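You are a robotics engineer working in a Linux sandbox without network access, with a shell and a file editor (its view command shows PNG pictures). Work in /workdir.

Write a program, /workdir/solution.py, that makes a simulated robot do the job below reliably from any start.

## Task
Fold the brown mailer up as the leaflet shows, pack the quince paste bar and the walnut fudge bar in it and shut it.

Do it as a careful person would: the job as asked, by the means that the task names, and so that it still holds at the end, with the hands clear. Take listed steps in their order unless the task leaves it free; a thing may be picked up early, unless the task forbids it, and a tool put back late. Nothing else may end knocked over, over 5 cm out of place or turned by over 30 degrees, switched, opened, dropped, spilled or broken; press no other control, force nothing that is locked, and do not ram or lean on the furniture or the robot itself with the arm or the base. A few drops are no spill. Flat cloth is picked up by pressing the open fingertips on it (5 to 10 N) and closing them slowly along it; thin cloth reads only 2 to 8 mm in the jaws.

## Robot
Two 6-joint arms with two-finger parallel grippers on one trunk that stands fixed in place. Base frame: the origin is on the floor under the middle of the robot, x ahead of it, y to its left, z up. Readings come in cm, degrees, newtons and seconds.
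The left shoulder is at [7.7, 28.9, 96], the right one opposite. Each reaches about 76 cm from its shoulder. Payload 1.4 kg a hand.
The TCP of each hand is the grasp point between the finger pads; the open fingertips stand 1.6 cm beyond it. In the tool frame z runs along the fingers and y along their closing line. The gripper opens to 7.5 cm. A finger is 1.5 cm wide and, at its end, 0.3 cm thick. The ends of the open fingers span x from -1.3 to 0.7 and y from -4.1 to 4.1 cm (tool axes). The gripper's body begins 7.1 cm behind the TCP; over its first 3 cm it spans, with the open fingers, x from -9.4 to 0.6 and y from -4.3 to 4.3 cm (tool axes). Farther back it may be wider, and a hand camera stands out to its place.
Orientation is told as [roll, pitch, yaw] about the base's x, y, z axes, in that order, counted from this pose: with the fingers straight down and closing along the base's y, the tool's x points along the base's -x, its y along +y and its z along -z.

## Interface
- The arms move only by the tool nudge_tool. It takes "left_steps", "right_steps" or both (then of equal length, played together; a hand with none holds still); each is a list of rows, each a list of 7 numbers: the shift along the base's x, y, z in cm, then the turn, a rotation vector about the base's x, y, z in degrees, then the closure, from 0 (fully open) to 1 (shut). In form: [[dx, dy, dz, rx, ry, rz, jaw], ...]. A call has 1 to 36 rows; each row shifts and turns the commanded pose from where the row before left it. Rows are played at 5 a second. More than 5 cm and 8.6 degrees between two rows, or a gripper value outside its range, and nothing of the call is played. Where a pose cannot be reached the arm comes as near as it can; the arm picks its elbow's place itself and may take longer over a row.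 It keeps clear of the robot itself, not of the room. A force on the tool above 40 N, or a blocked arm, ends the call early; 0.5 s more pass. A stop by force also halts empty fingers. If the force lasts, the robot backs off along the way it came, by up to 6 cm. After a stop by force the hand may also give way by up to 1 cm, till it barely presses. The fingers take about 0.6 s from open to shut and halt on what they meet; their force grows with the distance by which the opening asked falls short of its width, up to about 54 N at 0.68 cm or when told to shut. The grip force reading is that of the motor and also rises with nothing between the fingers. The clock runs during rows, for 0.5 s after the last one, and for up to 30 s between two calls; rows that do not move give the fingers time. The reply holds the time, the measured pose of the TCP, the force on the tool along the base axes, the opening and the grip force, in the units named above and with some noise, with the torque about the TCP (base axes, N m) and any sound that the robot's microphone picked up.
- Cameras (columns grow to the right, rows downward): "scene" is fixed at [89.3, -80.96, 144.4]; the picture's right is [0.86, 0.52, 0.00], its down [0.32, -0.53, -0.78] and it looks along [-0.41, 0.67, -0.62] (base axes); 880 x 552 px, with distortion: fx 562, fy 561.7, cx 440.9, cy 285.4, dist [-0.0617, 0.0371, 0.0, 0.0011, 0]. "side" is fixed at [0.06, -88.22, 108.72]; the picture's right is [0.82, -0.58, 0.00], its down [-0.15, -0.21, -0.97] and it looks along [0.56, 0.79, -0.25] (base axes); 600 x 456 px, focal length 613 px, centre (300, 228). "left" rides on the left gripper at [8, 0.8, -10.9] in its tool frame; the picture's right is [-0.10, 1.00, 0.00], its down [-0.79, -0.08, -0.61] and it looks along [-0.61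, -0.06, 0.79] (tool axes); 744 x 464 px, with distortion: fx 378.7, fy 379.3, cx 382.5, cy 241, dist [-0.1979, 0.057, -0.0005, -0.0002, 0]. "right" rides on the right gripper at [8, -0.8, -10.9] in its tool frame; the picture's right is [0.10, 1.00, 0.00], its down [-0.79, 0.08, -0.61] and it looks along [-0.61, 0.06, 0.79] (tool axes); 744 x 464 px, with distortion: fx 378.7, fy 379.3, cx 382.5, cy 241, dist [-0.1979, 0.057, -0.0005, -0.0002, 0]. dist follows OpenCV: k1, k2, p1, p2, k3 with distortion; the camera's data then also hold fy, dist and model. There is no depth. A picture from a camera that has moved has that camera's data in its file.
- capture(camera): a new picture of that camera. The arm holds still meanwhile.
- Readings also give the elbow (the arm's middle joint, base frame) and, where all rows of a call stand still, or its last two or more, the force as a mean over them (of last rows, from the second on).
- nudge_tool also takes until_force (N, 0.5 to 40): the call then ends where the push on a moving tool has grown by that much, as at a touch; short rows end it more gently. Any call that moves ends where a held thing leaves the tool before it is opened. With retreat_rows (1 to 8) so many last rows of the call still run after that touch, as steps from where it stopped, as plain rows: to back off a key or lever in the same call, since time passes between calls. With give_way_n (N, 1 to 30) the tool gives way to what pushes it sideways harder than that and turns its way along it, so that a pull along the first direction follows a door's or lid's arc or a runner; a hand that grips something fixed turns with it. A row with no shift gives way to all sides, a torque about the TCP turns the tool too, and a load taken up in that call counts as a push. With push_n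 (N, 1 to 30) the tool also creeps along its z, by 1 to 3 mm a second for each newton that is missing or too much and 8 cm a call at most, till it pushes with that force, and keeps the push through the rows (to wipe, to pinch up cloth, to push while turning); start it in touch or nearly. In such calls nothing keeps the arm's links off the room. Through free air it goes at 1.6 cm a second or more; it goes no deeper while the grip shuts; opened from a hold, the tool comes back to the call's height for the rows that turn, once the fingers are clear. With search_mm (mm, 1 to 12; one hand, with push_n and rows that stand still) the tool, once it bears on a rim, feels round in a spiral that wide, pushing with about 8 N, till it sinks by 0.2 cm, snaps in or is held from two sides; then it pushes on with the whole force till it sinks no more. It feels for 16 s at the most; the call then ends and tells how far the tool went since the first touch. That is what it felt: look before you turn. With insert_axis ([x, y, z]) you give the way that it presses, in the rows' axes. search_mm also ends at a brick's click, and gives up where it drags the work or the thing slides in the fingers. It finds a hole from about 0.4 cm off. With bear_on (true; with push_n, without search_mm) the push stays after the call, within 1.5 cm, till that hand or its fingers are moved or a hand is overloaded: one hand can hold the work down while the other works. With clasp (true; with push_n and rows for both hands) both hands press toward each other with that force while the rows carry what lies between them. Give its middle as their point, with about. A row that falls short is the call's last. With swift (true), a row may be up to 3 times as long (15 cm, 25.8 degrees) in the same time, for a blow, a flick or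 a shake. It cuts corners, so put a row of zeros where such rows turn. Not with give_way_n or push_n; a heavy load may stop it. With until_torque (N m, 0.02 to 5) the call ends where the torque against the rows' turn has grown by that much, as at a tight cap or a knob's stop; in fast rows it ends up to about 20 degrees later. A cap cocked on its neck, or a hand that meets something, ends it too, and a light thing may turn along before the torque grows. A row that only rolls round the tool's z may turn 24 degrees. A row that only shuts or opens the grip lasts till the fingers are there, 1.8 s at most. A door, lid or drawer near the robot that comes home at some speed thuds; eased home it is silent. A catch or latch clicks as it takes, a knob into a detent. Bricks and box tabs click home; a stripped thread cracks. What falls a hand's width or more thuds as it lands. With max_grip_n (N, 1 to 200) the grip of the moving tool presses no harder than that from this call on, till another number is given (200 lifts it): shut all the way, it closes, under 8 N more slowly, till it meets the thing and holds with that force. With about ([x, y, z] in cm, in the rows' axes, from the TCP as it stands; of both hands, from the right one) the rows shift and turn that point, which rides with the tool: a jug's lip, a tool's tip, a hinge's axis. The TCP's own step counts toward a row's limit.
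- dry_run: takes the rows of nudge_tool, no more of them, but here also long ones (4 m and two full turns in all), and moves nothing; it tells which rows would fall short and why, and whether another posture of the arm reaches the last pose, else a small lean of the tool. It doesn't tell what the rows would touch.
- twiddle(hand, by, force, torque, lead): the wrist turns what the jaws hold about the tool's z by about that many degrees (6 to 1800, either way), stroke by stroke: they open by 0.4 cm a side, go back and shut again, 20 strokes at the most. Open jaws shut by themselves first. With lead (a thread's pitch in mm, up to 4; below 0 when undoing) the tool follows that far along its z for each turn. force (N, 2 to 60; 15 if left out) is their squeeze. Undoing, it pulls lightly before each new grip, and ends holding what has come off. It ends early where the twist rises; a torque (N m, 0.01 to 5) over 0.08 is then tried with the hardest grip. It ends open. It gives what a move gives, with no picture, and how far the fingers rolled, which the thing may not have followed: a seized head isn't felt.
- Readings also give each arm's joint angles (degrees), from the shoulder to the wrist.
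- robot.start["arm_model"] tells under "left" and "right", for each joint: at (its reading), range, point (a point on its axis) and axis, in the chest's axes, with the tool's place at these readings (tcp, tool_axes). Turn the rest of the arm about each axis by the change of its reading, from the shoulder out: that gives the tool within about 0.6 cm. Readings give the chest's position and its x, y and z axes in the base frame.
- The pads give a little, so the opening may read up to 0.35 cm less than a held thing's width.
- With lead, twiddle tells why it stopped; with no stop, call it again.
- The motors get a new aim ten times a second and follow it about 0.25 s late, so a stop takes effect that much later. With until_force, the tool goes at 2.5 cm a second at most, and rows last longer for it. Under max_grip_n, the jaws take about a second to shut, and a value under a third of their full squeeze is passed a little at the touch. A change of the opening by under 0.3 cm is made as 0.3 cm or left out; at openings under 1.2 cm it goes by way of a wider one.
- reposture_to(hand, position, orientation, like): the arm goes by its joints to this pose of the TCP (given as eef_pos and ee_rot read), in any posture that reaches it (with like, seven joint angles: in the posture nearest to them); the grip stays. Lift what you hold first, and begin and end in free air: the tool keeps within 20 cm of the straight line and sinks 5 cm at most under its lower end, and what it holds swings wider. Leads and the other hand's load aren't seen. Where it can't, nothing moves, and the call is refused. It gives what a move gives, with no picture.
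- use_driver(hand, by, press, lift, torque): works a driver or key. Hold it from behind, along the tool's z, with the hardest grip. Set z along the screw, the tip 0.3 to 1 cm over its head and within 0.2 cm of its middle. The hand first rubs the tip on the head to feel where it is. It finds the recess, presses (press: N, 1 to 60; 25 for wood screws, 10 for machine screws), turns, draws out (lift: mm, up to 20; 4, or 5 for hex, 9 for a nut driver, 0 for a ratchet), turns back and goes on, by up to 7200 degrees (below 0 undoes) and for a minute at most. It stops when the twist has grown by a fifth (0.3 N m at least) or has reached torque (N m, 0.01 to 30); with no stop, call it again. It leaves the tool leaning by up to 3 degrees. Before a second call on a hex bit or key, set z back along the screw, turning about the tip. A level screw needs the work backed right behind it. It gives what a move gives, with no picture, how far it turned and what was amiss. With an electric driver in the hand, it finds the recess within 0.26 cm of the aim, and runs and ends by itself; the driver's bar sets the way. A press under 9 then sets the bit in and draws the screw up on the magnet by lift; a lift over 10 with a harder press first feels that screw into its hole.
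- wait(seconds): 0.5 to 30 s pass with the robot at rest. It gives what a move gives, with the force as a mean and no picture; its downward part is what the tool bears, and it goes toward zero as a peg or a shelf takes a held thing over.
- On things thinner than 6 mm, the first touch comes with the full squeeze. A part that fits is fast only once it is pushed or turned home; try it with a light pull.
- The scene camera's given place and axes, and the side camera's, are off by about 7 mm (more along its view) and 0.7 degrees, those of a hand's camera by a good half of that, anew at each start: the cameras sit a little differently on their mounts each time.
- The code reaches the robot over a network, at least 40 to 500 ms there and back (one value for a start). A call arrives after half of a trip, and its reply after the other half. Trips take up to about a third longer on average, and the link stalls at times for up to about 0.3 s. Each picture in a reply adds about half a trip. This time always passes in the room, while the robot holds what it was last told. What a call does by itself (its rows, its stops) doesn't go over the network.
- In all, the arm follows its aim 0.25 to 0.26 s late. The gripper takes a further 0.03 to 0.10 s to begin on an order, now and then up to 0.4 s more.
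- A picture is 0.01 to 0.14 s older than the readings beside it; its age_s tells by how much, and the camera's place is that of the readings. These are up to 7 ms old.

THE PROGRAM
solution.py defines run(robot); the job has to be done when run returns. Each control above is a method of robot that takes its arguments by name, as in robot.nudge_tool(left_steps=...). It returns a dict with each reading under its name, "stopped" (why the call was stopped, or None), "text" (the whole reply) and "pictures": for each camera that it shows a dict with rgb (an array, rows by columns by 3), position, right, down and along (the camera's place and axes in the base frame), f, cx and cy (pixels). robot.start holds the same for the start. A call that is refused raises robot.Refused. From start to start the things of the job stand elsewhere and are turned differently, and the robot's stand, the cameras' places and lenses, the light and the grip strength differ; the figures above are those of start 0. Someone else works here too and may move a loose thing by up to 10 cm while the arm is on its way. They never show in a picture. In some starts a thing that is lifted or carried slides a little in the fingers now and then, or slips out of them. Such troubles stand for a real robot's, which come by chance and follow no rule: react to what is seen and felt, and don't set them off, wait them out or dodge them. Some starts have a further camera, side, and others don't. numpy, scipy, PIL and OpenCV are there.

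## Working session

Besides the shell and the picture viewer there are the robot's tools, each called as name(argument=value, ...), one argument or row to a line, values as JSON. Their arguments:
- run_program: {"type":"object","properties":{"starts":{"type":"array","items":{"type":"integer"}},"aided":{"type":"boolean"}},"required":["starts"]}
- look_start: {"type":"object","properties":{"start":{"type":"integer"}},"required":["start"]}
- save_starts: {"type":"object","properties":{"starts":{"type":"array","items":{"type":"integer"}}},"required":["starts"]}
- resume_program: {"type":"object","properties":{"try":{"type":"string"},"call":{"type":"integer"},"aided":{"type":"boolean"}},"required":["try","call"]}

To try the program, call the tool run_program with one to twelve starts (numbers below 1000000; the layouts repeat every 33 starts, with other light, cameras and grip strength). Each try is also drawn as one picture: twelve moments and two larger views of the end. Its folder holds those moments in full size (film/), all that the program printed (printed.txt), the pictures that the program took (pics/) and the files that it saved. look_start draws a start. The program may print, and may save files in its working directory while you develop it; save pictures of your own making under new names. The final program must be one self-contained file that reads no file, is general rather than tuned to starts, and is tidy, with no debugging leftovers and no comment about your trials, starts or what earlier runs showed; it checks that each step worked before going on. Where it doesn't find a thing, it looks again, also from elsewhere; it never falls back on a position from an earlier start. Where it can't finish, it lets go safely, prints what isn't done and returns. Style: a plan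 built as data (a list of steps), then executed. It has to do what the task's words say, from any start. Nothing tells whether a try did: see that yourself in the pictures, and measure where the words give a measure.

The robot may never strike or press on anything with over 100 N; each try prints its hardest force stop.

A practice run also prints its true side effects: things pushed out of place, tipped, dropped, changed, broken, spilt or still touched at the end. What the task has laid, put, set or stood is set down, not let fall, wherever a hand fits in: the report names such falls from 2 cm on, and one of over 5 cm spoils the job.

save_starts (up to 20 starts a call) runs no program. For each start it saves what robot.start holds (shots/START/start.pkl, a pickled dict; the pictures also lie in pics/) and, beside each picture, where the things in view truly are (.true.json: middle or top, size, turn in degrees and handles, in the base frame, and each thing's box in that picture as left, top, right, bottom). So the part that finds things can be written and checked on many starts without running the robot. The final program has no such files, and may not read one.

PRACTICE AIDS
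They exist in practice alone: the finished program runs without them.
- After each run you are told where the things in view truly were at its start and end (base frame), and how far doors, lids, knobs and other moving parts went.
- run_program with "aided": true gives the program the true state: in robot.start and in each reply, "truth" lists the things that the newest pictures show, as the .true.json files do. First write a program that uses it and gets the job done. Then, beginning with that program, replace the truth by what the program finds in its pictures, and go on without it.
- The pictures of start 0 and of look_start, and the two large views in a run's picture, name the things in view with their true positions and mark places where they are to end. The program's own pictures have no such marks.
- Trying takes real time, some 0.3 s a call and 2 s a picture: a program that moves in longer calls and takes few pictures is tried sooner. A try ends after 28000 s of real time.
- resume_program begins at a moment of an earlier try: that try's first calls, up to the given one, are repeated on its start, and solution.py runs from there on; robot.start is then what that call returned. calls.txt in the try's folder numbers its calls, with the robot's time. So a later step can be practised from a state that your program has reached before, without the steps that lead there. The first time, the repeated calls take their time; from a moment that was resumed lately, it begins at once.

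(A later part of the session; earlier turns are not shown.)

run_program(
  starts=[131,114,122,132,133,134,136,139,141,143,145,156],
  aided=true,
)

```text
start 131: the program ran to its end; ended at 998 s after 515 calls; force stops 0; side effects: none; picture: runs/083_start131/film.png
truly, at the start (base frame, cm): brown mailer middle [40.1, -8.1, 74.1], turned -126.0 degrees; quince paste bar middle [44.4, 33.7, 74.9], turned -155.0 degrees; brown mailer inside top [40.4, -8.3, 74.3], turned -126.0 degrees; walnut fudge bar middle [43.7, -36.1, 74.8], turned -166.0 degrees; brown mailer right outer wall middle [32.8, -18.1, 74.1], turned to -0.0 degrees (shut 90.0, open 0.0); brown mailer right wall top middle [30.8, -20.8, 74.1], turned to 0.0 degrees (shut 90.0, open 0.0); brown mailer right back ear middle [40.2, -22.4, 74.1], turned to 0.0 degrees (shut 90.0, open 0.0); brown mailer right inner wall middle [28.8, -23.5, 74.1], turned to 0.0 degrees (shut 90.0, open 0.0); brown mailer left front ear middle [40.0, 6.2, 74.1], turned to -0.0 degrees (shut 90.0, open 0.0); brown mailer right front ear middle [26.4, -12.3, 74.1], turned to -0.0 degrees (shut 90.0, open 0.0); brown mailer front wall middle [33.1, -2.9, 74.1], turned to 0.0 degrees (shut 90.0, open 0.0); brown mailer back wall middle [47.1, -13.3, 74.1], turned to -0.0 degrees (shut 90.0, open 0.0); brown mailer right lid wing middle [47.9, -26.8, 74.1], turned to 0.0 degrees (shut 90.0, open 0.0); brown mailer left outer wall middle [47.5, 1.9, 74.1], turned to -0.0 degrees (shut 90.0, open 0.0); brown mailer left wall top middle [49.5, 4.6, 74.1], turned to 0.0 degrees (shut 90.0, open 0.0); brown mailer lid middle [54.0, -18.3, 74.1], turned to -0.0 degrees (shut 90.0, open 0.0)
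truly, at the end (base frame, cm): brown mailer middle [40.7, 0.2, 74.1], turned -83.0 degrees; quince paste bar middle [41.1, 0.5, 75.2], turned 95.0 degrees; brown mailer inside top [41.1, 0.2, 74.3], turned -83.0 degrees; walnut fudge bar middle [40.4, 0.3, 77.0], turned -84.0 degrees; brown mailer left wall top middle [39.6, 9.2, 80.2], turned to 92.9 degrees (shut 90.0, open 0.0); brown mailer right wall top middle [41.7, -8.8, 80.2], turned to 92.9 degrees (shut 90.0, open 0.0); brown mailer left front ear middle [36.5, 8.8, 77.1], turned to 89.5 degrees (shut 90.0, open 0.0); brown mailer left outer wall middle [39.6, 9.5, 77.2], turned to 89.6 degrees (shut 90.0, open 0.0); brown mailer right front ear middle [38.5, -9.1, 77.1], turned to 89.5 degrees (shut 90.0, open 0.0); brown mailer left lid wing middle [39.8, 8.3, 77.8], turned to 90.4 degrees (shut 90.0, open 0.0); brown mailer left inner wall middle [39.7, 8.8, 77.2], turned to 86.4 degrees (shut 90.0, open 0.0); brown mailer right outer wall middle [41.7, -9.1, 77.2], turned to 89.6 degrees (shut 90.0, open 0.0); brown mailer right lid wing middle [41.7, -8.0, 77.8], turned to 89.0 degrees (shut 90.0, open 0.0); brown mailer left back ear middle [42.7, 9.5, 77.0], turned to 89.5 degrees (shut 90.0, open 0.0); brown mailer right inner wall middle [41.7, -8.4, 77.2], turned to 86.5 degrees (shut 90.0, open 0.0); brown mailer right back ear middle [44.8, -8.4, 77.0], turned to 89.5 degrees (shut 90.0, open 0.0)
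truly, parts that move: brown mailer right outer wall turns from 90 (shut) to 0 (open) degrees: -0 at the start, -0 to 90.4 on the way, 89.6 at the end; brown mailer right wall top turns from 90 (shut) to 0 (open) degrees: 0 at the start, 0 to 94.2 on the way, 92.9 at the end; brown mailer right back ear turns from 90 (shut) to 0 (open) degrees: 0 at the start, -24.7 to 146 on the way, 89.5 at the end; brown mailer right inner wall turns from 90 (shut) to 0 (open) degrees: 0 at the start, 0 to 110.5 on the way, 86.5 at the end; brown mailer left front ear turns from 90 (shut) to 0 (open) degrees: -0 at the start, -25.8 to 154.1 on the way, 89.5 at the end; brown mailer right front ear turns from 90 (shut) to 0 (open) degrees: -0 at the start, -25.8 to 155.7 on the way, 89.5 at the end; brown mailer front wall turns from 90 (shut) to 0 (open) degrees: 0 at the start, 0 to 147.4 on the way, 89.3 at the end; brown mailer back wall turns from 90 (shut) to 0 (open) degrees: -0 at the start, -0 to 146.7 on the way, 91 at the end
The mailer is folded, packed and shut.
END 18.1 call 515 t998 cpu31 pics 111 M(40.7,0.2,74.1 y-83 t0) err(0.1 0.2 -0.6) tuck=85/88 Ltop=89/93 Lin=90/86 Lwing=86/90 Rtop=89/93
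tries 7.2

start 114: the program ran to its end; ended at 952 s after 524 calls; force stops 0; side effects: none; picture: runs/083_start114/film.png
truly, at the start (base frame, cm): brown mailer middle [35.8, -0.2, 74.1], turned -100.0 degrees; quince paste bar middle [37.5, 28.1, 74.9], turned 172.0 degrees; brown mailer inside top [36.2, -0.3, 74.3], turned -100.0 degrees; walnut fudge bar middle [40.2, -38.2, 74.8], turned 62.0 degrees; brown mailer right inner wall middle [32.3, -19.0, 74.1], turned to 0.0 degrees (shut 90.0, open 0.0); brown mailer left front ear middle [29.5, 12.6, 74.1], turned to -0.0 degrees (shut 90.0, open 0.0); brown mailer right wall top middle [32.9, -15.8, 74.1], turned to 0.0 degrees (shut 90.0, open 0.0); brown mailer left outer wall middle [38.1, 12.0, 74.1], turned to -0.0 degrees (shut 90.0, open 0.0); brown mailer right outer wall middle [33.6, -12.4, 74.1], turned to -0.0 degrees (shut 90.0, open 0.0); brown mailer left wall top middle [38.7, 15.3, 74.1], turned to 0.0 degrees (shut 90.0, open 0.0); brown mailer front wall middle [27.3, 1.3, 74.1], turned to 0.0 degrees (shut 90.0, open 0.0); brown mailer right back ear middle [42.1, -13.1, 74.1], turned to 0.0 degrees (shut 90.0, open 0.0); brown mailer left inner wall middle [39.3, 18.6, 74.1], turned to 0.0 degrees (shut 90.0, open 0.0); brown mailer right front ear middle [25.3, -10.0, 74.1], turned to -0.0 degrees (shut 90.0, open 0.0); brown mailer left back ear middle [46.3, 9.5, 74.1], turned to 0.0 degrees (shut 90.0, open 0.0); brown mailer back wall middle [44.4, -1.8, 74.1], turned to -0.0 degrees (shut 90.0, open 0.0)
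truly, at the end (base frame, cm): brown mailer middle [40.5, -1.1, 74.1], turned -90.0 degrees; quince paste bar middle [42.8, 41.6, 74.9], turned -180.0 degrees; brown mailer inside top [40.9, -1.1, 74.3], turned -90.0 degrees; walnut fudge bar middle [43.3, -41.7, 74.8], turned 0.0 degrees; brown mailer right wall top middle [40.6, -14.2, 79.3], turned to 32.9 degrees (shut 90.0, open 0.0); brown mailer left lid wing middle [47.6, 9.4, 85.7], turned to 0.0 degrees (shut 90.0, open 0.0); brown mailer right inner wall middle [40.6, -11.3, 80.5], turned to 78.0 degrees (shut 90.0, open 0.0); brown mailer right lid wing middle [47.8, -11.4, 85.7], turned to -1.4 degrees (shut 90.0, open 0.0); brown mailer left front ear middle [37.1, 8.2, 77.2], turned to 83.5 degrees (shut 90.0, open 0.0); brown mailer right front ear middle [37.2, -10.3, 77.2], turned to 85.8 degrees (shut 90.0, open 0.0); brown mailer left inner wall middle [40.4, 18.1, 74.2], turned to 0.0 degrees (shut 90.0, open 0.0); brown mailer right outer wall middle [40.6, -12.3, 76.6], turned to 51.9 degrees (shut 90.0, open 0.0); brown mailer left wall top middle [40.4, 14.7, 74.2], turned to -0.0 degrees (shut 90.0, open 0.0); brown mailer tuck flap middle [48.2, -1.0, 93.7], turned to 16.0 degrees (shut 90.0, open 0.0); brown mailer left back ear middle [44.0, 8.4, 77.3], turned to 79.8 degrees (shut 90.0, open 0.0); brown mailer left outer wall middle [40.4, 11.3, 74.2], turned to 0.0 degrees (shut 90.0, open 0.0)
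truly, parts that move: brown mailer right inner wall turns from 90 (shut) to 0 (open) degrees: 0 at the start, 0 to 134.3 on the way, 78 at the end; brown mailer left front ear turns from 90 (shut) to 0 (open) degrees: -0 at the start, -25 to 157.2 on the way, 83.5 at the end; brown mailer right wall top turns from 90 (shut) to 0 (open) degrees: 0 at the start, -1.6 to 60.4 on the way, 32.9 at the end; brown mailer left outer wall turns from 90 (shut) to 0 (open) degrees: -0 at the start, -0 to 1.7 on the way, 0 at the end; brown mailer right outer wall turns from 90 (shut) to 0 (open) degrees: -0 at the start, -0 to 90.5 on the way, 51.9 at the end; brown mailer left wall top turns from 90 (shut) to 0 (open) degrees: 0 at the start, -0.1 to 0.1 on the way, -0 at the end; brown mailer front wall turns from 90 (shut) to 0 (open) degrees: 0 at the start, 0 to 147.1 on the way, 86.3 at the end; brown mailer right back ear turns from 90 (shut) to 0 (open) degrees: 0 at the start, -25.9 to 144 on the way, 81.7 at the end
Not done: fold and lock the right side wall; fold and lock the left side wall; pack the quince paste bar; pack the walnut fudge bar; fold the left wing; fold the right wing; fold the tuck flap; tip the lid forward; shut the lid
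END 10.4 call 524 t951 cpu29 pics 95 M(40.5,-1.1,74.1 y-90 t0) err(-0.4 -0.3 0.6) Rfear=78/86 Rtop=73/33 Rin=117/78
tries 7.2 10.2 10.3 10.4

start 122: the program ran to its end; ended at 1225 s after 607 calls; force stops 0; side effects: none; picture: runs/083_start122/film.png
truly, at the start (base frame, cm): brown mailer middle [45.1, -1.4, 74.1], turned -159.0 degrees; quince paste bar middle [36.0, 18.9, 74.9], turned 92.0 degrees; brown mailer inside top [45.3, -1.8, 74.3], turned -159.0 degrees; walnut fudge bar middle [45.2, -35.8, 74.8], turned -97.0 degrees; brown mailer right inner wall middle [27.3, -8.3, 74.1], turned to -0.0 degrees (shut 90.0, open 0.0); brown mailer right wall top middle [30.4, -7.1, 74.1], turned to -0.0 degrees (shut 90.0, open 0.0); brown mailer right back ear middle [37.5, -13.6, 74.1], turned to 0.0 degrees (shut 90.0, open 0.0); brown mailer right outer wall middle [33.6, -5.9, 74.1], turned to -0.0 degrees (shut 90.0, open 0.0); brown mailer right lid wing middle [41.7, -21.3, 74.1], turned to 0.0 degrees (shut 90.0, open 0.0); brown mailer right front ear middle [31.3, 2.4, 74.1], turned to -0.0 degrees (shut 90.0, open 0.0); brown mailer back wall middle [48.3, -9.5, 74.1], turned to -0.0 degrees (shut 90.0, open 0.0); brown mailer lid middle [51.4, -17.5, 74.1], turned to -0.0 degrees (shut 90.0, open 0.0); brown mailer front wall middle [42.0, 6.7, 74.1], turned to 0.0 degrees (shut 90.0, open 0.0); brown mailer tuck flap middle [54.3, -25.1, 74.1], turned to -0.0 degrees (shut 90.0, open 0.0); brown mailer left back ear middle [58.9, -5.2, 74.1], turned to 0.0 degrees (shut 90.0, open 0.0); brown mailer left lid wing middle [61.1, -13.8, 74.1], turned to 0.0 degrees (shut 90.0, open 0.0)
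truly, at the end (base frame, cm): brown mailer middle [46.9, 2.2, 74.1], turned -68.0 degrees; quince paste bar middle [46.4, 2.3, 75.2], turned 108.0 degrees; brown mailer inside top [47.3, 2.4, 74.3], turned -68.0 degrees; walnut fudge bar middle [46.0, 2.4, 77.0], turned 109.0 degrees; brown mailer left wall top middle [43.5, 10.6, 80.2], turned to 92.7 degrees (shut 90.0, open 0.0); brown mailer left outer wall middle [43.4, 10.9, 77.2], turned to 89.6 degrees (shut 90.0, open 0.0); brown mailer left lid wing middle [43.9, 9.8, 77.8], turned to 90.2 degrees (shut 90.0, open 0.0); brown mailer left front ear middle [40.6, 9.4, 77.1], turned to 89.5 degrees (shut 90.0, open 0.0); brown mailer left inner wall middle [43.7, 10.2, 77.2], turned to 86.6 degrees (shut 90.0, open 0.0); brown mailer left back ear middle [46.4, 11.7, 77.0], turned to 89.5 degrees (shut 90.0, open 0.0); brown mailer right wall top middle [50.3, -6.1, 80.2], turned to 92.8 degrees (shut 90.0, open 0.0); brown mailer right front ear middle [47.4, -7.3, 77.1], turned to 89.5 degrees (shut 90.0, open 0.0); brown mailer right lid wing middle [50.1, -5.4, 77.8], turned to 89.0 degrees (shut 90.0, open 0.0); brown mailer right outer wall middle [50.5, -6.4, 77.2], turned to 89.6 degrees (shut 90.0, open 0.0); brown mailer right inner wall middle [50.2, -5.8, 77.2], turned to 86.6 degrees (shut 90.0, open 0.0); brown mailer front wall middle [41.7, 0.1, 77.2], turned to 89.3 degrees (shut 90.0, open 0.0)
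truly, parts that move: brown mailer right inner wall turns from 90 (shut) to 0 (open) degrees: -0 at the start, -0 to 107.5 on the way, 86.6 at the end; brown mailer right wall top turns from 90 (shut) to 0 (open) degrees: -0 at the start, -1.5 to 98.6 on the way, 92.8 at the end; brown mailer right back ear turns from 90 (shut) to 0 (open) degrees: 0 at the start, -39.9 to 151.6 on the way, 89.5 at the end; brown mailer right outer wall turns from 90 (shut) to 0 (open) degrees: -0 at the start, -0 to 90.4 on the way, 89.6 at the end; brown mailer right lid wing turns from 90 (shut) to 0 (open) degrees: 0 at the start, -1.9 to 150.6 on the way, 89 at the end; brown mailer right front ear turns from 90 (shut) to 0 (open) degrees: -0 at the start, -29.1 to 155.5 on the way, 89.5 at the end; brown mailer back wall turns from 90 (shut) to 0 (open) degrees: -0 at the start, -0 to 151.4 on the way, 90.9 at the end; brown mailer lid turns from 90 (shut) to 0 (open) degrees: -0 at the start, -25.3 to 91.5 on the way, 91.5 at the end
pack the quince paste bar: the quince paste bar is not where it was seen
fold the tuck flap: the move was cut short (stopped in row 28 (right hand): the arm was blocked; the commanded pose is now the measured one)
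fold the tuck flap: the move was cut short (stopped in row 28 (right hand): the arm was blocked (hand on something outside); the commanded pose is now the measured one)
shut the lid: the move was cut short (stopped in row 4 (left hand): the arm was blocked (arm near the other arm); the commanded pose is now the measured one)
The mailer is folded, packed and shut.
END 18.2 call 607 t1224 cpu37 pics 141 M(46.9,2.2,74.1 y-68 t0) err(0.1 0.0 -0.1) Ltop=90/93 Rtop=89/93
tries 7.2 12.2 16.2 18.2

start 132: the program ran to its end; ended at 1120 s after 520 calls; force stops 0; side effects: none; picture: runs/083_start132/film.png
truly, at the start (base frame, cm): brown mailer middle [47.2, -0.8, 74.1], turned -54.0 degrees; quince paste bar middle [48.4, 34.0, 74.9], turned -13.0 degrees; brown mailer inside top [47.5, -0.6, 74.3], turned -54.0 degrees; walnut fudge bar middle [59.0, -49.2, 74.8], turned -31.0 degrees; brown mailer left inner wall middle [36.0, 14.6, 74.1], turned to 0.0 degrees (shut 90.0, open 0.0); neck gasket middle [42.6, -76.0, 74.3], turned -90.0 degrees; brown mailer left wall top middle [37.9, 11.9, 74.1], turned to 0.0 degrees (shut 90.0, open 0.0)
truly, at the end (base frame, cm): brown mailer middle [39.9, 0.2, 74.1], turned -96.0 degrees; quince paste bar middle [40.3, 0.2, 75.2], turned -96.0 degrees; brown mailer inside top [40.3, 0.2, 74.3], turned -96.0 degrees; walnut fudge bar middle [39.8, 0.0, 77.0], turned 86.0 degrees; brown mailer right wall top middle [39.0, -8.7, 80.2], turned to 92.8 degrees (shut 90.0, open 0.0); brown mailer left wall top middle [40.9, 9.2, 80.2], turned to 93.2 degrees (shut 90.0, open 0.0); brown mailer right front ear middle [35.8, -8.4, 77.1], turned to 89.5 degrees (shut 90.0, open 0.0); brown mailer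 left front ear middle [37.7, 9.5, 77.1], turned to 89.5 degrees (shut 90.0, open 0.0); brown mailer right outer wall middle [38.9, -9.1, 77.2], turned to 89.6 degrees (shut 90.0, open 0.0); brown mailer right lid wing middle [39.2, -7.9, 77.8], turned to 90.3 degrees (shut 90.0, open 0.0); brown mailer right inner wall middle [39.0, -8.4, 77.2], turned to 86.5 degrees (shut 90.0, open 0.0); brown mailer left outer wall middle [40.9, 9.5, 77.2], turned to 89.6 degrees (shut 90.0, open 0.0); brown mailer left lid wing middle [40.9, 8.4, 77.8], turned to 89.1 degrees (shut 90.0, open 0.0); brown mailer left inner wall middle [40.9, 8.8, 77.2], turned to 86.1 degrees (shut 90.0, open 0.0); brown mailer right back ear middle [42.1, -9.1, 77.0], turned to 89.5 degrees (shut 90.0, open 0.0); brown mailer left back ear middle [44.0, 8.9, 77.0], turned to 89.5 degrees (shut 90.0, open 0.0)
truly, parts that move: brown mailer left inner wall turns from 90 (shut) to 0 (open) degrees: 0 at the start, -0.1 to 110 on the way, 86.1 at the end; brown mailer left wall top turns from 90 (shut) to 0 (open) degrees: 0 at the start, -1.4 to 99.5 on the way, 93.2 at the end; brown mailer left outer wall turns from 90 (shut) to 0 (open) degrees: -0 at the start, -0.2 to 90.4 on the way, 89.6 at the end; brown mailer right front ear turns from 90 (shut) to 0 (open) degrees: -0 at the start, -17.5 to 154.2 on the way, 89.5 at the end; brown mailer left back ear turns from 90 (shut) to 0 (open) degrees: 0 at the start, -52 to 152.6 on the way, 89.5 at the end; brown mailer front wall turns from 90 (shut) to 0 (open) degrees: 0 at the start, 0 to 144.3 on the way, 89.3 at the end; brown mailer left front ear turns from 90 (shut) to 0 (open) degrees: -0 at the start, -17.5 to 153.7 on the way, 89.5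 at the end; brown mailer left lid wing turns from 90 (shut) to 0 (open) degrees: 0 at the start, -0.8 to 151.9 on the way, 89.1 at the end
The mailer is folded, packed and shut.
END 18.1 call 520 t1119 cpu31 pics 114 M(39.9,0.2,74.1 y-96 t0) err(0.7 -0.3 -0.1) Ltop=90/93 Lin=90/86 Rtop=90/93 Rin=90/86
tries 3.2 7.2

start 133: the program ran to its end; ended at 1115 s after 504 calls; force stops 0; side effects: none; picture: runs/083_start133/film.png
truly, at the start (base frame, cm): brown mailer middle [38.7, -9.2, 74.1], turned -118.0 degrees; quince paste bar middle [45.6, 25.8, 74.9], turned -127.0 degrees; brown mailer inside top [39.0, -9.4, 74.3], turned -118.0 degrees; walnut fudge bar middle [46.0, -40.2, 74.8], turned -36.0 degrees; brown mailer left front ear middle [36.5, 5.0, 74.1], turned to -0.0 degrees (shut 90.0, open 0.0); brown mailer front wall middle [31.0, -5.2, 74.1], turned to -0.0 degrees (shut 90.0, open 0.0); neck gasket middle [27.6, -76.0, 74.3], turned -90.0 degrees; riser tube middle [47.6, -76.0, 83.6], turned -90.0 degrees; level sleeve middle [47.6, -70.0, 77.5], turned -90.0 degrees; brown mailer left outer wall middle [44.5, 1.8, 74.1], turned to -0.0 degrees (shut 90.0, open 0.0); brown mailer left wall top middle [46.1, 4.8, 74.1], turned to 0.0 degrees (shut 90.0, open 0.0); brown mailer right front ear middle [25.7, -15.4, 74.1], turned to -0.0 degrees (shut 90.0, open 0.0); brown mailer left inner wall middle [47.6, 7.7, 74.1], turned to 0.0 degrees (shut 90.0, open 0.0); draining block middle [47.6, -76.0, 75.9], turned -90.0 degrees; neck collar middle [27.6, -85.0, 74.4], turned -90.0 degrees; gas charger middle [47.6, -81.5, 77.8], turned -90.0 degrees
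truly, at the end (base frame, cm): brown mailer middle [40.0, 0.1, 74.1], turned -97.0 degrees; quince paste bar middle [40.6, 0.3, 75.2], turned 84.0 degrees; brown mailer inside top [40.4, 0.1, 74.3], turned -97.0 degrees; walnut fudge bar middle [39.5, 0.2, 77.0], turned 85.0 degrees; brown mailer right wall top middle [38.8, -8.8, 80.2], turned to 93.0 degrees (shut 90.0, open 0.0); brown mailer left wall top middle [41.1, 9.1, 80.2], turned to 93.1 degrees (shut 90.0, open 0.0); brown mailer right front ear middle [35.7, -8.4, 77.1], turned to 89.5 degrees (shut 90.0, open 0.0); brown mailer left front ear middle [37.9, 9.5, 77.1], turned to 89.5 degrees (shut 90.0, open 0.0); brown mailer right outer wall middle [38.8, -9.1, 77.2], turned to 89.6 degrees (shut 90.0, open 0.0); brown mailer right lid wing middle [39.0, -8.0, 77.8], turned to 89.0 degrees (shut 90.0, open 0.0); brown mailer right inner wall middle [38.9, -8.4, 77.2], turned to 86.3 degrees (shut 90.0, open 0.0); brown mailer left outer wall middle [41.1, 9.4, 77.2], turned to 89.6 degrees (shut 90.0, open 0.0); brown mailer left lid wing middle [41.1, 8.3, 77.8], turned to 89.0 degrees (shut 90.0, open 0.0); brown mailer right back ear middle [41.9, -9.2, 77.0], turned to 89.5 degrees (shut 90.0, open 0.0); brown mailer left inner wall middle [41.1, 8.7, 77.2], turned to 86.3 degrees (shut 90.0, open 0.0); brown mailer lid middle [40.0, 0.1, 80.0], turned to 91.5 degrees (shut 90.0, open 0.0)
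truly, parts that move: brown mailer left front ear turns from 90 (shut) to 0 (open) degrees: -0 at the start, -21.2 to 154.7 on the way, 89.5 at the end; brown mailer front wall turns from 90 (shut) to 0 (open) degrees: -0 at the start, -0 to 145.7 on the way, 89.3 at the end; brown mailer left outer wall turns from 90 (shut) to 0 (open) degrees: -0 at the start, -0.1 to 90.4 on the way, 89.6 at the end; brown mailer left wall top turns from 90 (shut) to 0 (open) degrees: 0 at the start, 0 to 98.3 on the way, 93.1 at the end; brown mailer right front ear turns from 90 (shut) to 0 (open) degrees: -0 at the start, -21.2 to 154.9 on the way, 89.5 at the end; brown mailer left inner wall turns from 90 (shut) to 0 (open) degrees: 0 at the start, 0 to 105.4 on the way, 86.3 at the end; brown mailer right wall top turns from 90 (shut) to 0 (open) degrees: 0 at the start, 0 to 98.2 on the way, 93 at the end; brown mailer right inner wall turns from 90 (shut) to 0 (open) degrees: 0 at the start, 0 to 110.6 on the way, 86.3 at the end
The mailer is folded, packed and shut.
END 18.1 call 504 t1114 cpu30 pics 109 M(40.0,0.1,74.1 y-97 t0) err(-0.3 -0.1 -0.9) Ltop=89/93 Lin=90/86 Lwing=94/89 Rtop=89/93 Rin=90/86
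tries 7.2

start 134: the program ran to its end; ended at 1186 s after 534 calls; force stops 1, the hardest at 40 N; side effects: none; picture: runs/083_start134/film.png
truly, at the start (base frame, cm): brown mailer middle [45.4, -0.4, 74.1], turned -101.0 degrees; quince paste bar middle [44.0, 29.9, 74.9], turned -59.0 degrees; brown mailer inside top [45.8, -0.5, 74.3], turned -101.0 degrees; walnut fudge bar middle [50.7, -35.7, 74.8], turned -159.0 degrees; brown mailer right front ear middle [34.7, -10.0, 74.1], turned to -0.0 degrees (shut 90.0, open 0.0); brown mailer right wall top middle [42.3, -15.9, 74.1], turned to 0.0 degrees (shut 90.0, open 0.0); brown mailer right inner wall middle [41.7, -19.2, 74.1], turned to 0.0 degrees (shut 90.0, open 0.0); brown mailer right outer wall middle [43.0, -12.6, 74.1], turned to -0.0 degrees (shut 90.0, open 0.0); brown mailer left front ear middle [39.2, 12.5, 74.1], turned to -0.0 degrees (shut 90.0, open 0.0); brown mailer front wall middle [36.9, 1.3, 74.1], turned to 0.0 degrees (shut 90.0, open 0.0); brown mailer right back ear middle [51.6, -13.3, 74.1], turned to 0.0 degrees (shut 90.0, open 0.0); brown mailer left outer wall middle [47.8, 11.8, 74.1], turned to -0.0 degrees (shut 90.0, open 0.0); brown mailer left wall top middle [48.4, 15.1, 74.1], turned to 0.0 degrees (shut 90.0, open 0.0); brown mailer left inner wall middle [49.1, 18.3, 74.1], turned to 0.0 degrees (shut 90.0, open 0.0); brown mailer back wall middle [53.9, -2.1, 74.1], turned to -0.0 degrees (shut 90.0, open 0.0); brown mailer left back ear middle [56.0, 9.2, 74.1], turned to 0.0 degrees (shut 90.0, open 0.0)
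truly, at the end (base frame, cm): brown mailer middle [39.7, 0.4, 74.1], turned -82.0 degrees; quince paste bar middle [40.1, 0.5, 75.2], turned -84.0 degrees; brown mailer inside top [40.1, 0.5, 74.3], turned -82.0 degrees; walnut fudge bar middle [39.6, -0.1, 77.0], turned -84.0 degrees; brown mailer left wall top middle [38.4, 9.3, 80.2], turned to 93.2 degrees (shut 90.0, open 0.0); brown mailer right wall top middle [41.0, -8.5, 80.2], turned to 93.1 degrees (shut 90.0, open 0.0); brown mailer left front ear middle [35.2, 8.9, 77.1], turned to 89.5 degrees (shut 90.0, open 0.0); brown mailer left outer wall middle [38.3, 9.7, 77.2], turned to 89.6 degrees (shut 90.0, open 0.0); brown mailer left lid wing middle [38.6, 8.6, 77.8], turned to 89.0 degrees (shut 90.0, open 0.0); brown mailer right front ear middle [37.8, -9.0, 77.1], turned to 89.5 degrees (shut 90.0, open 0.0); brown mailer left inner wall middle [38.4, 9.0, 77.2], turned to 86.2 degrees (shut 90.0, open 0.0); brown mailer left back ear middle [41.4, 9.8, 77.0], turned to 89.5 degrees (shut 90.0, open 0.0); brown mailer right outer wall middle [41.0, -8.9, 77.2], turned to 89.6 degrees (shut 90.0, open 0.0); brown mailer right lid wing middle [40.9, -7.7, 77.8], turned to 89.5 degrees (shut 90.0, open 0.0); brown mailer right inner wall middle [40.9, -8.1, 77.2], turned to 86.3 degrees (shut 90.0, open 0.0); brown mailer right back ear middle [44.0, -8.1, 77.0], turned to 89.5 degrees (shut 90.0, open 0.0)
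truly, parts that move: brown mailer right front ear turns from 90 (shut) to 0 (open) degrees: -0 at the start, -30.2 to 155 on the way, 89.5 at the end; brown mailer right wall top turns from 90 (shut) to 0 (open) degrees: 0 at the start, -1.5 to 99.1 on the way, 93.1 at the end; brown mailer right inner wall turns from 90 (shut) to 0 (open) degrees: 0 at the start, 0 to 107.8 on the way, 86.3 at the end; brown mailer right outer wall turns from 90 (shut) to 0 (open) degrees: -0 at the start, -0.1 to 90.4 on the way, 89.6 at the end; brown mailer left front ear turns from 90 (shut) to 0 (open) degrees: -0 at the start, -30.2 to 153.4 on the way, 89.5 at the end; brown mailer front wall turns from 90 (shut) to 0 (open) degrees: 0 at the start, 0 to 149.1 on the way, 89.3 at the end; brown mailer right back ear turns from 90 (shut) to 0 (open) degrees: 0 at the start, -32.7 to 152.5 on the way, 89.5 at the end; brown mailer left outer wall turns from 90 (shut) to 0 (open) degrees: -0 at the start, -0 to 90.4 on the way, 89.6 at the end
lay the blank crosswise: the left hand has strayed from its way
fold and lock the left side wall: the move was cut short (stopped in row 7 (left hand): the force on the tool passed its limit at 40 N (the readings are from after the stop); the commanded pose is now the measured one)
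The mailer is folded, packed and shut.
END 18.1 call 534 t1185 cpu32 pics 117 M(39.7,0.4,74.1 y-82 t0) err(0.6 -0.0 0.1) tuck=85/88 Ltop=90/93 Lin=90/86 Rtop=89/93 Rin=90/86
tries 3.2 7.2 11.2

start 136: the program ran to its end; ended at 1036 s after 514 calls; force stops 0; side effects: none; picture: runs/083_start136/film.png
truly, at the start (base frame, cm): brown mailer middle [38.8, 6.0, 74.1], turned -145.0 degrees; quince paste bar middle [48.5, 38.1, 74.9], turned -104.0 degrees; brown mailer inside top [39.1, 5.7, 74.3], turned -145.0 degrees; walnut fudge bar middle [42.2, -31.3, 74.8], turned 7.0 degrees; brown mailer right back ear middle [34.3, -7.5, 74.1], turned to 0.0 degrees (shut 90.0, open 0.0); brown mailer right wall top middle [25.9, -2.9, 74.1], turned to 0.0 degrees (shut 90.0, open 0.0); brown mailer right lid wing middle [40.1, -14.1, 74.1], turned to 0.0 degrees (shut 90.0, open 0.0); brown mailer right outer wall middle [28.6, -1.0, 74.1], turned to -0.0 degrees (shut 90.0, open 0.0); brown mailer right inner wall middle [23.1, -4.8, 74.1], turned to 0.0 degrees (shut 90.0, open 0.0); brown mailer back wall middle [43.8, -1.1, 74.1], turned to -0.0 degrees (shut 90.0, open 0.0); brown mailer lid middle [48.7, -8.1, 74.1], turned to -0.0 degrees (shut 90.0, open 0.0); brown mailer right front ear middle [24.5, 6.6, 74.1], turned to -0.0 degrees (shut 90.0, open 0.0); brown mailer tuck flap middle [53.3, -14.9, 74.1], turned to -0.0 degrees (shut 90.0, open 0.0); brown mailer front wall middle [33.9, 13.2, 74.1], turned to 0.0 degrees (shut 90.0, open 0.0); brown mailer left back ear middle [53.2, 5.5, 74.1], turned to 0.0 degrees (shut 90.0, open 0.0); brown mailer left lid wing middle [57.3, -2.3, 74.1], turned to 0.0 degrees (shut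 90.0, open 0.0)
truly, at the end (base frame, cm): brown mailer middle [39.9, -0.1, 74.1], turned -99.0 degrees; quince paste bar middle [40.3, 0.3, 75.2], turned 83.0 degrees; brown mailer inside top [40.3, -0.1, 74.3], turned -99.0 degrees; walnut fudge bar middle [39.4, 0.4, 77.0], turned 84.0 degrees; brown mailer right wall top middle [38.6, -9.0, 80.2], turned to 92.8 degrees (shut 90.0, open 0.0); brown mailer left wall top middle [41.3, 8.9, 80.2], turned to 93.2 degrees (shut 90.0, open 0.0); brown mailer right front ear middle [35.4, -8.5, 77.1], turned to 89.5 degrees (shut 90.0, open 0.0); brown mailer right outer wall middle [38.5, -9.3, 77.2], turned to 89.6 degrees (shut 90.0, open 0.0); brown mailer right lid wing middle [38.8, -8.2, 77.8], turned to 89.0 degrees (shut 90.0, open 0.0); brown mailer right inner wall middle [38.6, -8.6, 77.2], turned to 86.5 degrees (shut 90.0, open 0.0); brown mailer left front ear middle [38.2, 9.3, 77.1], turned to 89.5 degrees (shut 90.0, open 0.0); brown mailer right back ear middle [41.6, -9.4, 77.0], turned to 89.5 degrees (shut 90.0, open 0.0); brown mailer left outer wall middle [41.3, 9.2, 77.2], turned to 89.6 degrees (shut 90.0, open 0.0); brown mailer left lid wing middle [41.3, 8.0, 77.8], turned to 89.9 degrees (shut 90.0, open 0.0); brown mailer left inner wall middle [41.2, 8.5, 77.2], turned to 86.1 degrees (shut 90.0, open 0.0); brown mailer left back ear middle [44.4, 8.4, 77.0], turned to 89.5 degrees (shut 90.0, open 0.0)
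truly, parts that move: brown mailer right back ear turns from 90 (shut) to 0 (open) degrees: 0 at the start, -26.6 to 148.5 on the way, 89.5 at the end; brown mailer right wall top turns from 90 (shut) to 0 (open) degrees: 0 at the start, -1.5 to 97.6 on the way, 92.8 at the end; brown mailer right lid wing turns from 90 (shut) to 0 (open) degrees: 0 at the start, -0.6 to 149.7 on the way, 89 at the end; brown mailer right outer wall turns from 90 (shut) to 0 (open) degrees: -0 at the start, -0 to 90.5 on the way, 89.6 at the end; brown mailer right inner wall turns from 90 (shut) to 0 (open) degrees: 0 at the start, 0 to 110.3 on the way, 86.5 at the end; brown mailer back wall turns from 90 (shut) to 0 (open) degrees: -0 at the start, -0 to 147.5 on the way, 90.9 at the end; brown mailer lid turns from 90 (shut) to 0 (open) degrees: -0 at the start, -19.7 to 91.5 on the way, 91.5 at the end; brown mailer right front ear turns from 90 (shut) to 0 (open) degrees: -0 at the start, -23.7 to 153.6 on the way, 89.5 at the end
The mailer is folded, packed and shut.
END 18.1 call 514 t1035 cpu31 pics 111 M(39.9,-0.1,74.1 y-99 t0) err(0.1 0.4 0.6) Ltop=90/93 Lin=90/86 Rtop=90/93
tries 7.2

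start 139: the program ran to its end; ended at 1114 s after 549 calls; force stops 0; side effects: none; picture: runs/083_start139/film.png
truly, at the start (base frame, cm): brown mailer middle [51.0, -6.6, 74.1], turned 133.0 degrees; quince paste bar middle [44.0, 21.2, 74.9], turned 9.0 degrees; brown mailer inside top [50.7, -6.9, 74.3], turned 133.0 degrees; walnut fudge bar middle [37.4, -41.8, 74.8], turned -171.0 degrees; brown mailer tuck flap middle [32.5, -24.0, 74.1], turned to -0.0 degrees (shut 90.0, open 0.0); neck gasket middle [32.6, -76.0, 74.3], turned -90.0 degrees; brown mailer left lid wing middle [45.6, -26.1, 74.1], turned to 0.0 degrees (shut 90.0, open 0.0); level sleeve middle [52.6, -70.0, 77.5], turned -90.0 degrees; riser tube middle [52.6, -76.0, 83.6], turned -90.0 degrees; brown mailer lid middle [38.4, -18.4, 74.1], turned to -0.0 degrees (shut 90.0, open 0.0); neck collar middle [32.6, -85.0, 74.4], turned -90.0 degrees
truly, at the end (base frame, cm): brown mailer middle [39.9, 0.6, 74.1], turned -81.0 degrees; quince paste bar middle [40.5, 0.6, 75.2], turned -84.0 degrees; brown mailer inside top [40.3, 0.6, 74.3], turned -81.0 degrees; walnut fudge bar middle [39.6, 0.6, 77.0], turned -82.0 degrees; brown mailer left wall top middle [38.6, 9.5, 80.2], turned to 93.5 degrees (shut 90.0, open 0.0); brown mailer right wall top middle [41.2, -8.4, 80.2], turned to 93.0 degrees (shut 90.0, open 0.0); brown mailer left front ear middle [35.4, 9.0, 77.1], turned to 89.5 degrees (shut 90.0, open 0.0); brown mailer left outer wall middle [38.5, 9.8, 77.2], turned to 89.6 degrees (shut 90.0, open 0.0); brown mailer left lid wing middle [38.8, 8.7, 77.8], turned to 89.5 degrees (shut 90.0, open 0.0); brown mailer left inner wall middle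 [38.6, 9.1, 77.2], turned to 85.8 degrees (shut 90.0, open 0.0); brown mailer right front ear middle [38.1, -8.8, 77.1], turned to 89.5 degrees (shut 90.0, open 0.0); brown mailer left back ear middle [41.6, 9.9, 77.0], turned to 89.5 degrees (shut 90.0, open 0.0); brown mailer right outer wall middle [41.3, -8.7, 77.2], turned to 89.6 degrees (shut 90.0, open 0.0); brown mailer right lid wing middle [41.2, -7.6, 77.8], turned to 89.0 degrees (shut 90.0, open 0.0); brown mailer right inner wall middle [41.2, -8.0, 77.2], turned to 86.3 degrees (shut 90.0, open 0.0); brown mailer right back ear middle [44.3, -7.9, 77.0], turned to 89.5 degrees (shut 90.0, open 0.0)
truly, parts that move: brown mailer tuck flap turns from 90 (shut) to 0 (open) degrees: -0 at the start, -0 to 113.4 on the way, 88.1 at the end; brown mailer left lid wing turns from 90 (shut) to 0 (open) degrees: 0 at the start, 0 to 152.2 on the way, 89.5 at the end; brown mailer lid turns from 90 (shut) to 0 (open) degrees: -0 at the start, -19.3 to 91.5 on the way, 91.5 at the end; brown mailer right lid wing turns from 90 (shut) to 0 (open) degrees: 0 at the start, -1 to 150.7 on the way, 89 at the end; brown mailer back wall turns from 90 (shut) to 0 (open) degrees: -0 at the start, -0 to 148.9 on the way, 90.9 at the end; brown mailer right inner wall turns from 90 (shut) to 0 (open) degrees: 0 at the start, 0 to 110.1 on the way, 86.3 at the end; brown mailer left back ear turns from 90 (shut) to 0 (open) degrees: 0 at the start, -30.3 to 152.9 on the way, 89.5 at the end; brown mailer right back ear turns from 90 (shut) to 0 (open) degrees: 0 at the start, -30.3 to 149.8 on the way, 89.5 at the end
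lay the blank crosswise: the right hand has strayed from its way
pack the walnut fudge bar: the walnut fudge bar is not in the jaws
The mailer is folded, packed and shut.
END 18.1 call 549 t1113 cpu34 pics 123 M(39.9,0.6,74.1 y-81 t0) err(0.5 -0.1 -0.7) Ltop=90/94 Lin=90/86 Rtop=90/93 Rin=90/86
tries 3.2 7.2 13.2

start 141: the program ran to its end; ended at 1215 s after 549 calls; force stops 1, the hardest at 40 N; side effects: none; picture: runs/083_start141/film.png
truly, at the start (base frame, cm): brown mailer middle [49.9, -11.4, 74.1], turned -13.0 degrees; quince paste bar middle [42.2, 19.0, 74.9], turned -173.0 degrees; brown mailer inside top [50.0, -11.0, 74.3], turned -13.0 degrees; walnut fudge bar middle [48.6, -29.8, 74.8], turned -146.0 degrees; brown mailer left inner wall middle [31.3, -7.2, 74.1], turned to -0.0 degrees (shut 90.0, open 0.0); brown mailer left wall top middle [34.5, -7.9, 74.1], turned to -0.0 degrees (shut 90.0, open 0.0); brown mailer left back ear middle [40.6, -0.5, 74.1], turned to 0.0 degrees (shut 90.0, open 0.0); brown mailer left outer wall middle [37.8, -8.6, 74.1], turned to -0.0 degrees (shut 90.0, open 0.0); brown mailer left lid wing middle [43.6, 7.8, 74.1], turned to 0.0 degrees (shut 90.0, open 0.0); brown mailer left front ear middle [36.8, -17.2, 74.1], turned to -0.0 degrees (shut 90.0, open 0.0); brown mailer back wall middle [51.8, -2.9, 74.1], turned to -0.0 degrees (shut 90.0, open 0.0); brown mailer lid middle [53.7, 5.4, 74.1], turned to -0.0 degrees (shut 90.0, open 0.0); brown mailer tuck flap middle [55.6, 13.4, 74.1], turned to -0.0 degrees (shut 90.0, open 0.0); neck gasket middle [42.6, -66.0, 74.3], turned -90.0 degrees; brown mailer front wall middle [48.0, -19.9, 74.1], turned to 0.0 degrees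 (shut 90.0, open 0.0); neck collar middle [42.6, -75.0, 74.4], turned -90.0 degrees
truly, at the end (base frame, cm): brown mailer middle [39.3, 0.5, 74.1], turned -84.0 degrees; quince paste bar middle [39.7, 0.6, 75.2], turned 95.0 degrees; brown mailer inside top [39.7, 0.5, 74.3], turned -84.0 degrees; walnut fudge bar middle [39.7, 0.1, 77.0], turned -86.0 degrees; brown mailer left wall top middle [38.4, 9.5, 80.2], turned to 93.3 degrees (shut 90.0, open 0.0); brown mailer right wall top middle [40.3, -8.5, 80.2], turned to 93.0 degrees (shut 90.0, open 0.0); brown mailer left front ear middle [35.2, 9.1, 77.1], turned to 89.5 degrees (shut 90.0, open 0.0); brown mailer right front ear middle [37.1, -8.8, 77.1], turned to 89.5 degrees (shut 90.0, open 0.0); brown mailer left outer wall middle [38.3, 9.8, 77.2], turned to 89.6 degrees (shut 90.0, open 0.0); brown mailer left lid wing middle [38.5, 8.7, 77.8], turned to 89.0 degrees (shut 90.0, open 0.0); brown mailer left inner wall middle [38.4, 9.1, 77.2], turned to 86.1 degrees (shut 90.0, open 0.0); brown mailer right outer wall middle [40.3, -8.8, 77.2], turned to 89.6 degrees (shut 90.0, open 0.0); brown mailer right lid wing middle [40.3, -7.7, 77.8], turned to 89.0 degrees (shut 90.0, open 0.0); brown mailer right inner wall middle [40.3, -8.1, 77.2], turned to 86.3 degrees (shut 90.0, open 0.0); brown mailer left back ear middle [41.4, 9.8, 77.0], turned to 89.5 degrees (shut 90.0, open 0.0); brown mailer right back ear middle [43.4, -8.1, 77.0], turned to 89.5 degrees (shut 90.0, open 0.0)
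truly, parts that move: brown mailer left inner wall turns from 90 (shut) to 0 (open) degrees: -0 at the start, -0 to 106.5 on the way, 86.1 at the end; brown mailer left wall top turns from 90 (shut) to 0 (open) degrees: -0 at the start, -0 to 99.3 on the way, 93.3 at the end; brown mailer left back ear turns from 90 (shut) to 0 (open) degrees: 0 at the start, -48.5 to 152.3 on the way, 89.5 at the end; brown mailer left outer wall turns from 90 (shut) to 0 (open) degrees: -0 at the start, -0 to 90.4 on the way, 89.6 at the end; brown mailer left lid wing turns from 90 (shut) to 0 (open) degrees: 0 at the start, -1.4 to 149.4 on the way, 89 at the end; brown mailer left front ear turns from 90 (shut) to 0 (open) degrees: -0 at the start, -15.3 to 150.6 on the way, 89.5 at the end; brown mailer back wall turns from 90 (shut) to 0 (open) degrees: -0 at the start, -0 to 153.9 on the way, 91 at the end; brown mailer lid turns from 90 (shut) to 0 (open) degrees: -0 at the start, -28.8 to 91.5 on the way, 91.5 at the end
fold and lock the right side wall: the move was cut short (stopped in row 8 (right hand): the force on the tool passed its limit at 40 N (the readings are from after the stop); the commanded pose is now the measured one)
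The mailer is folded, packed and shut.
END 18.1 call 549 t1213 cpu33 pics 120 M(39.3,0.5,74.1 y-84 t0) err(0.4 0.2 0.1) tuck=85/88 Ltop=89/93 Lin=90/86 Rtop=90/93 Rin=90/86
tries 7.2 10.2

start 143: the program ran to its end; ended at 1030 s after 508 calls; force stops 0; side effects: none; picture: runs/083_start143/film.png
truly, at the start (base frame, cm): brown mailer middle [44.4, 3.3, 74.1], turned -20.0 degrees; quince paste bar middle [39.9, 35.7, 74.9], turned -133.0 degrees; brown mailer inside top [44.5, 3.7, 74.3], turned -20.0 degrees; walnut fudge bar middle [48.3, -33.8, 74.8], turned 69.0 degrees; brown mailer front wall middle [41.3, -4.8, 74.1], turned to 0.0 degrees (shut 90.0, open 0.0); brown mailer left front ear middle [30.6, -0.7, 74.1], turned to -0.0 degrees (shut 90.0, open 0.0); brown mailer right front ear middle [52.1, -8.7, 74.1], turned to -0.0 degrees (shut 90.0, open 0.0); brown mailer left outer wall middle [32.8, 7.7, 74.1], turned to -0.0 degrees (shut 90.0, open 0.0); brown mailer right outer wall middle [56.0, -1.0, 74.1], turned to -0.0 degrees (shut 90.0, open 0.0); brown mailer left wall top middle [29.6, 8.9, 74.1], turned to 0.0 degrees (shut 90.0, open 0.0); brown mailer right wall top middle [59.2, -2.2, 74.1], turned to 0.0 degrees (shut 90.0, open 0.0); brown mailer left inner wall middle [26.5, 10.0, 74.1], turned to 0.0 degrees (shut 90.0, open 0.0); brown mailer right inner wall middle [62.3, -3.3, 74.1], turned to 0.0 degrees (shut 90.0, open 0.0); brown mailer back wall middle [47.4, 11.5, 74.1], turned to -0.0 degrees (shut 90.0, open 0.0); brown mailer left back ear middle [36.6, 15.4, 74.1], turned to 0.0 degrees (shut 90.0, open 0.0); brown mailer left lid wing middle [40.7, 23.2, 74.1], turned to 0.0 degrees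 (shut 90.0, open 0.0)
truly, at the end (base frame, cm): brown mailer middle [41.4, -0.3, 74.1], turned -96.0 degrees; quince paste bar middle [41.5, 0.2, 75.2], turned 85.0 degrees; brown mailer inside top [41.8, -0.3, 74.3], turned -96.0 degrees; walnut fudge bar middle [41.3, 0.3, 77.0], turned 85.0 degrees; brown mailer right wall top middle [40.5, -9.2, 80.2], turned to 92.8 degrees (shut 90.0, open 0.0); brown mailer left wall top middle [42.3, 8.7, 80.2], turned to 93.4 degrees (shut 90.0, open 0.0); brown mailer right front ear middle [37.3, -8.9, 77.1], turned to 89.5 degrees (shut 90.0, open 0.0); brown mailer left front ear middle [39.2, 9.0, 77.1], turned to 89.5 degrees (shut 90.0, open 0.0); brown mailer right outer wall middle [40.4, -9.6, 77.2], turned to 89.6 degrees (shut 90.0, open 0.0); brown mailer right lid wing middle [40.6, -8.5, 77.8], turned to 89.0 degrees (shut 90.0, open 0.0); brown mailer right inner wall middle [40.5, -8.8, 77.2], turned to 86.5 degrees (shut 90.0, open 0.0); brown mailer left outer wall middle [42.4, 9.0, 77.2], turned to 89.6 degrees (shut 90.0, open 0.0); brown mailer left lid wing middle [42.3, 7.9, 77.8], turned to 89.0 degrees (shut 90.0, open 0.0); brown mailer left inner wall middle [42.3, 8.3, 77.2], turned to 85.9 degrees (shut 90.0, open 0.0); brown mailer right back ear middle [43.6, -9.5, 77.0], turned to 89.5 degrees (shut 90.0, open 0.0); brown mailer left back ear middle [45.4, 8.4, 77.0], turned to 89.5 degrees (shut 90.0, open 0.0)
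truly, parts that move: brown mailer front wall turns from 90 (shut) to 0 (open) degrees: 0 at the start, 0 to 148.8 on the way, 89.3 at the end; brown mailer left front ear turns from 90 (shut) to 0 (open) degrees: -0 at the start, -28.9 to 158.2 on the way, 89.5 at the end; brown mailer right front ear turns from 90 (shut) to 0 (open) degrees: -0 at the start, -28.9 to 155 on the way, 89.5 at the end; brown mailer left outer wall turns from 90 (shut) to 0 (open) degrees: -0 at the start, -0.1 to 90.4 on the way, 89.6 at the end; brown mailer right outer wall turns from 90 (shut) to 0 (open) degrees: -0 at the start, -0 to 90.5 on the way, 89.6 at the end; brown mailer left wall top turns from 90 (shut) to 0 (open) degrees: 0 at the start, -0.9 to 99.4 on the way, 93.4 at the end; brown mailer right wall top turns from 90 (shut) to 0 (open) degrees: 0 at the start, -1.4 to 98.5 on the way, 92.8 at the end; brown mailer left inner wall turns from 90 (shut) to 0 (open) degrees: 0 at the start, -0.1 to 105.4 on the way, 85.9 at the end
raise the back wall: the mailer is not to be seen
The mailer is folded, packed and shut.
END 18.1 call 508 t1029 cpu32 pics 108 M(41.4,-0.3,74.1 y-96 t0) err(0.2 -0.3 0.2) Ltop=89/93 Lin=90/86 Rtop=90/93
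tries 5.2 7.2

start 145: the program ran to its end; ended at 1123 s after 541 calls; force stops 0; side effects: none; picture: runs/083_start145/film.png
truly, at the start (base frame, cm): brown mailer middle [31.6, -9.7, 74.1], turned -90.0 degrees; quince paste bar middle [41.9, 22.3, 74.9], turned 25.0 degrees; brown mailer inside top [32.0, -9.7, 74.3], turned -90.0 degrees; walnut fudge bar middle [41.9, -42.3, 74.8], turned -134.0 degrees; brown mailer left front ear middle [23.0, 1.8, 74.1], turned to -0.0 degrees (shut 90.0, open 0.0); brown mailer left wall top middle [31.5, 6.1, 74.1], turned to 0.0 degrees (shut 90.0, open 0.0); brown mailer left outer wall middle [31.5, 2.7, 74.1], turned to -0.0 degrees (shut 90.0, open 0.0); brown mailer left inner wall middle [31.5, 9.4, 74.1], turned to 0.0 degrees (shut 90.0, open 0.0); brown mailer left back ear middle [40.1, 1.8, 74.1], turned to 0.0 degrees (shut 90.0, open 0.0); brown mailer right wall top middle [31.6, -25.5, 74.1], turned to 0.0 degrees (shut 90.0, open 0.0); brown mailer right outer wall middle [31.6, -22.1, 74.1], turned to -0.0 degrees (shut 90.0, open 0.0); brown mailer right inner wall middle [31.6, -28.8, 74.1], turned to 0.0 degrees (shut 90.0, open 0.0); brown mailer front wall middle [22.9, -9.7, 74.1], turned to 0.0 degrees (shut 90.0, open 0.0); brown mailer right front ear middle [23.0, -21.2, 74.1], turned to -0.0 degrees (shut 90.0, open 0.0); brown mailer right back ear middle [40.1, -21.2, 74.1], turned to 0.0 degrees (shut 90.0, open 0.0); brown mailer back wall middle [40.3, -9.7, 74.1], turned to -0.0 degrees (shut 90.0, open 0.0)
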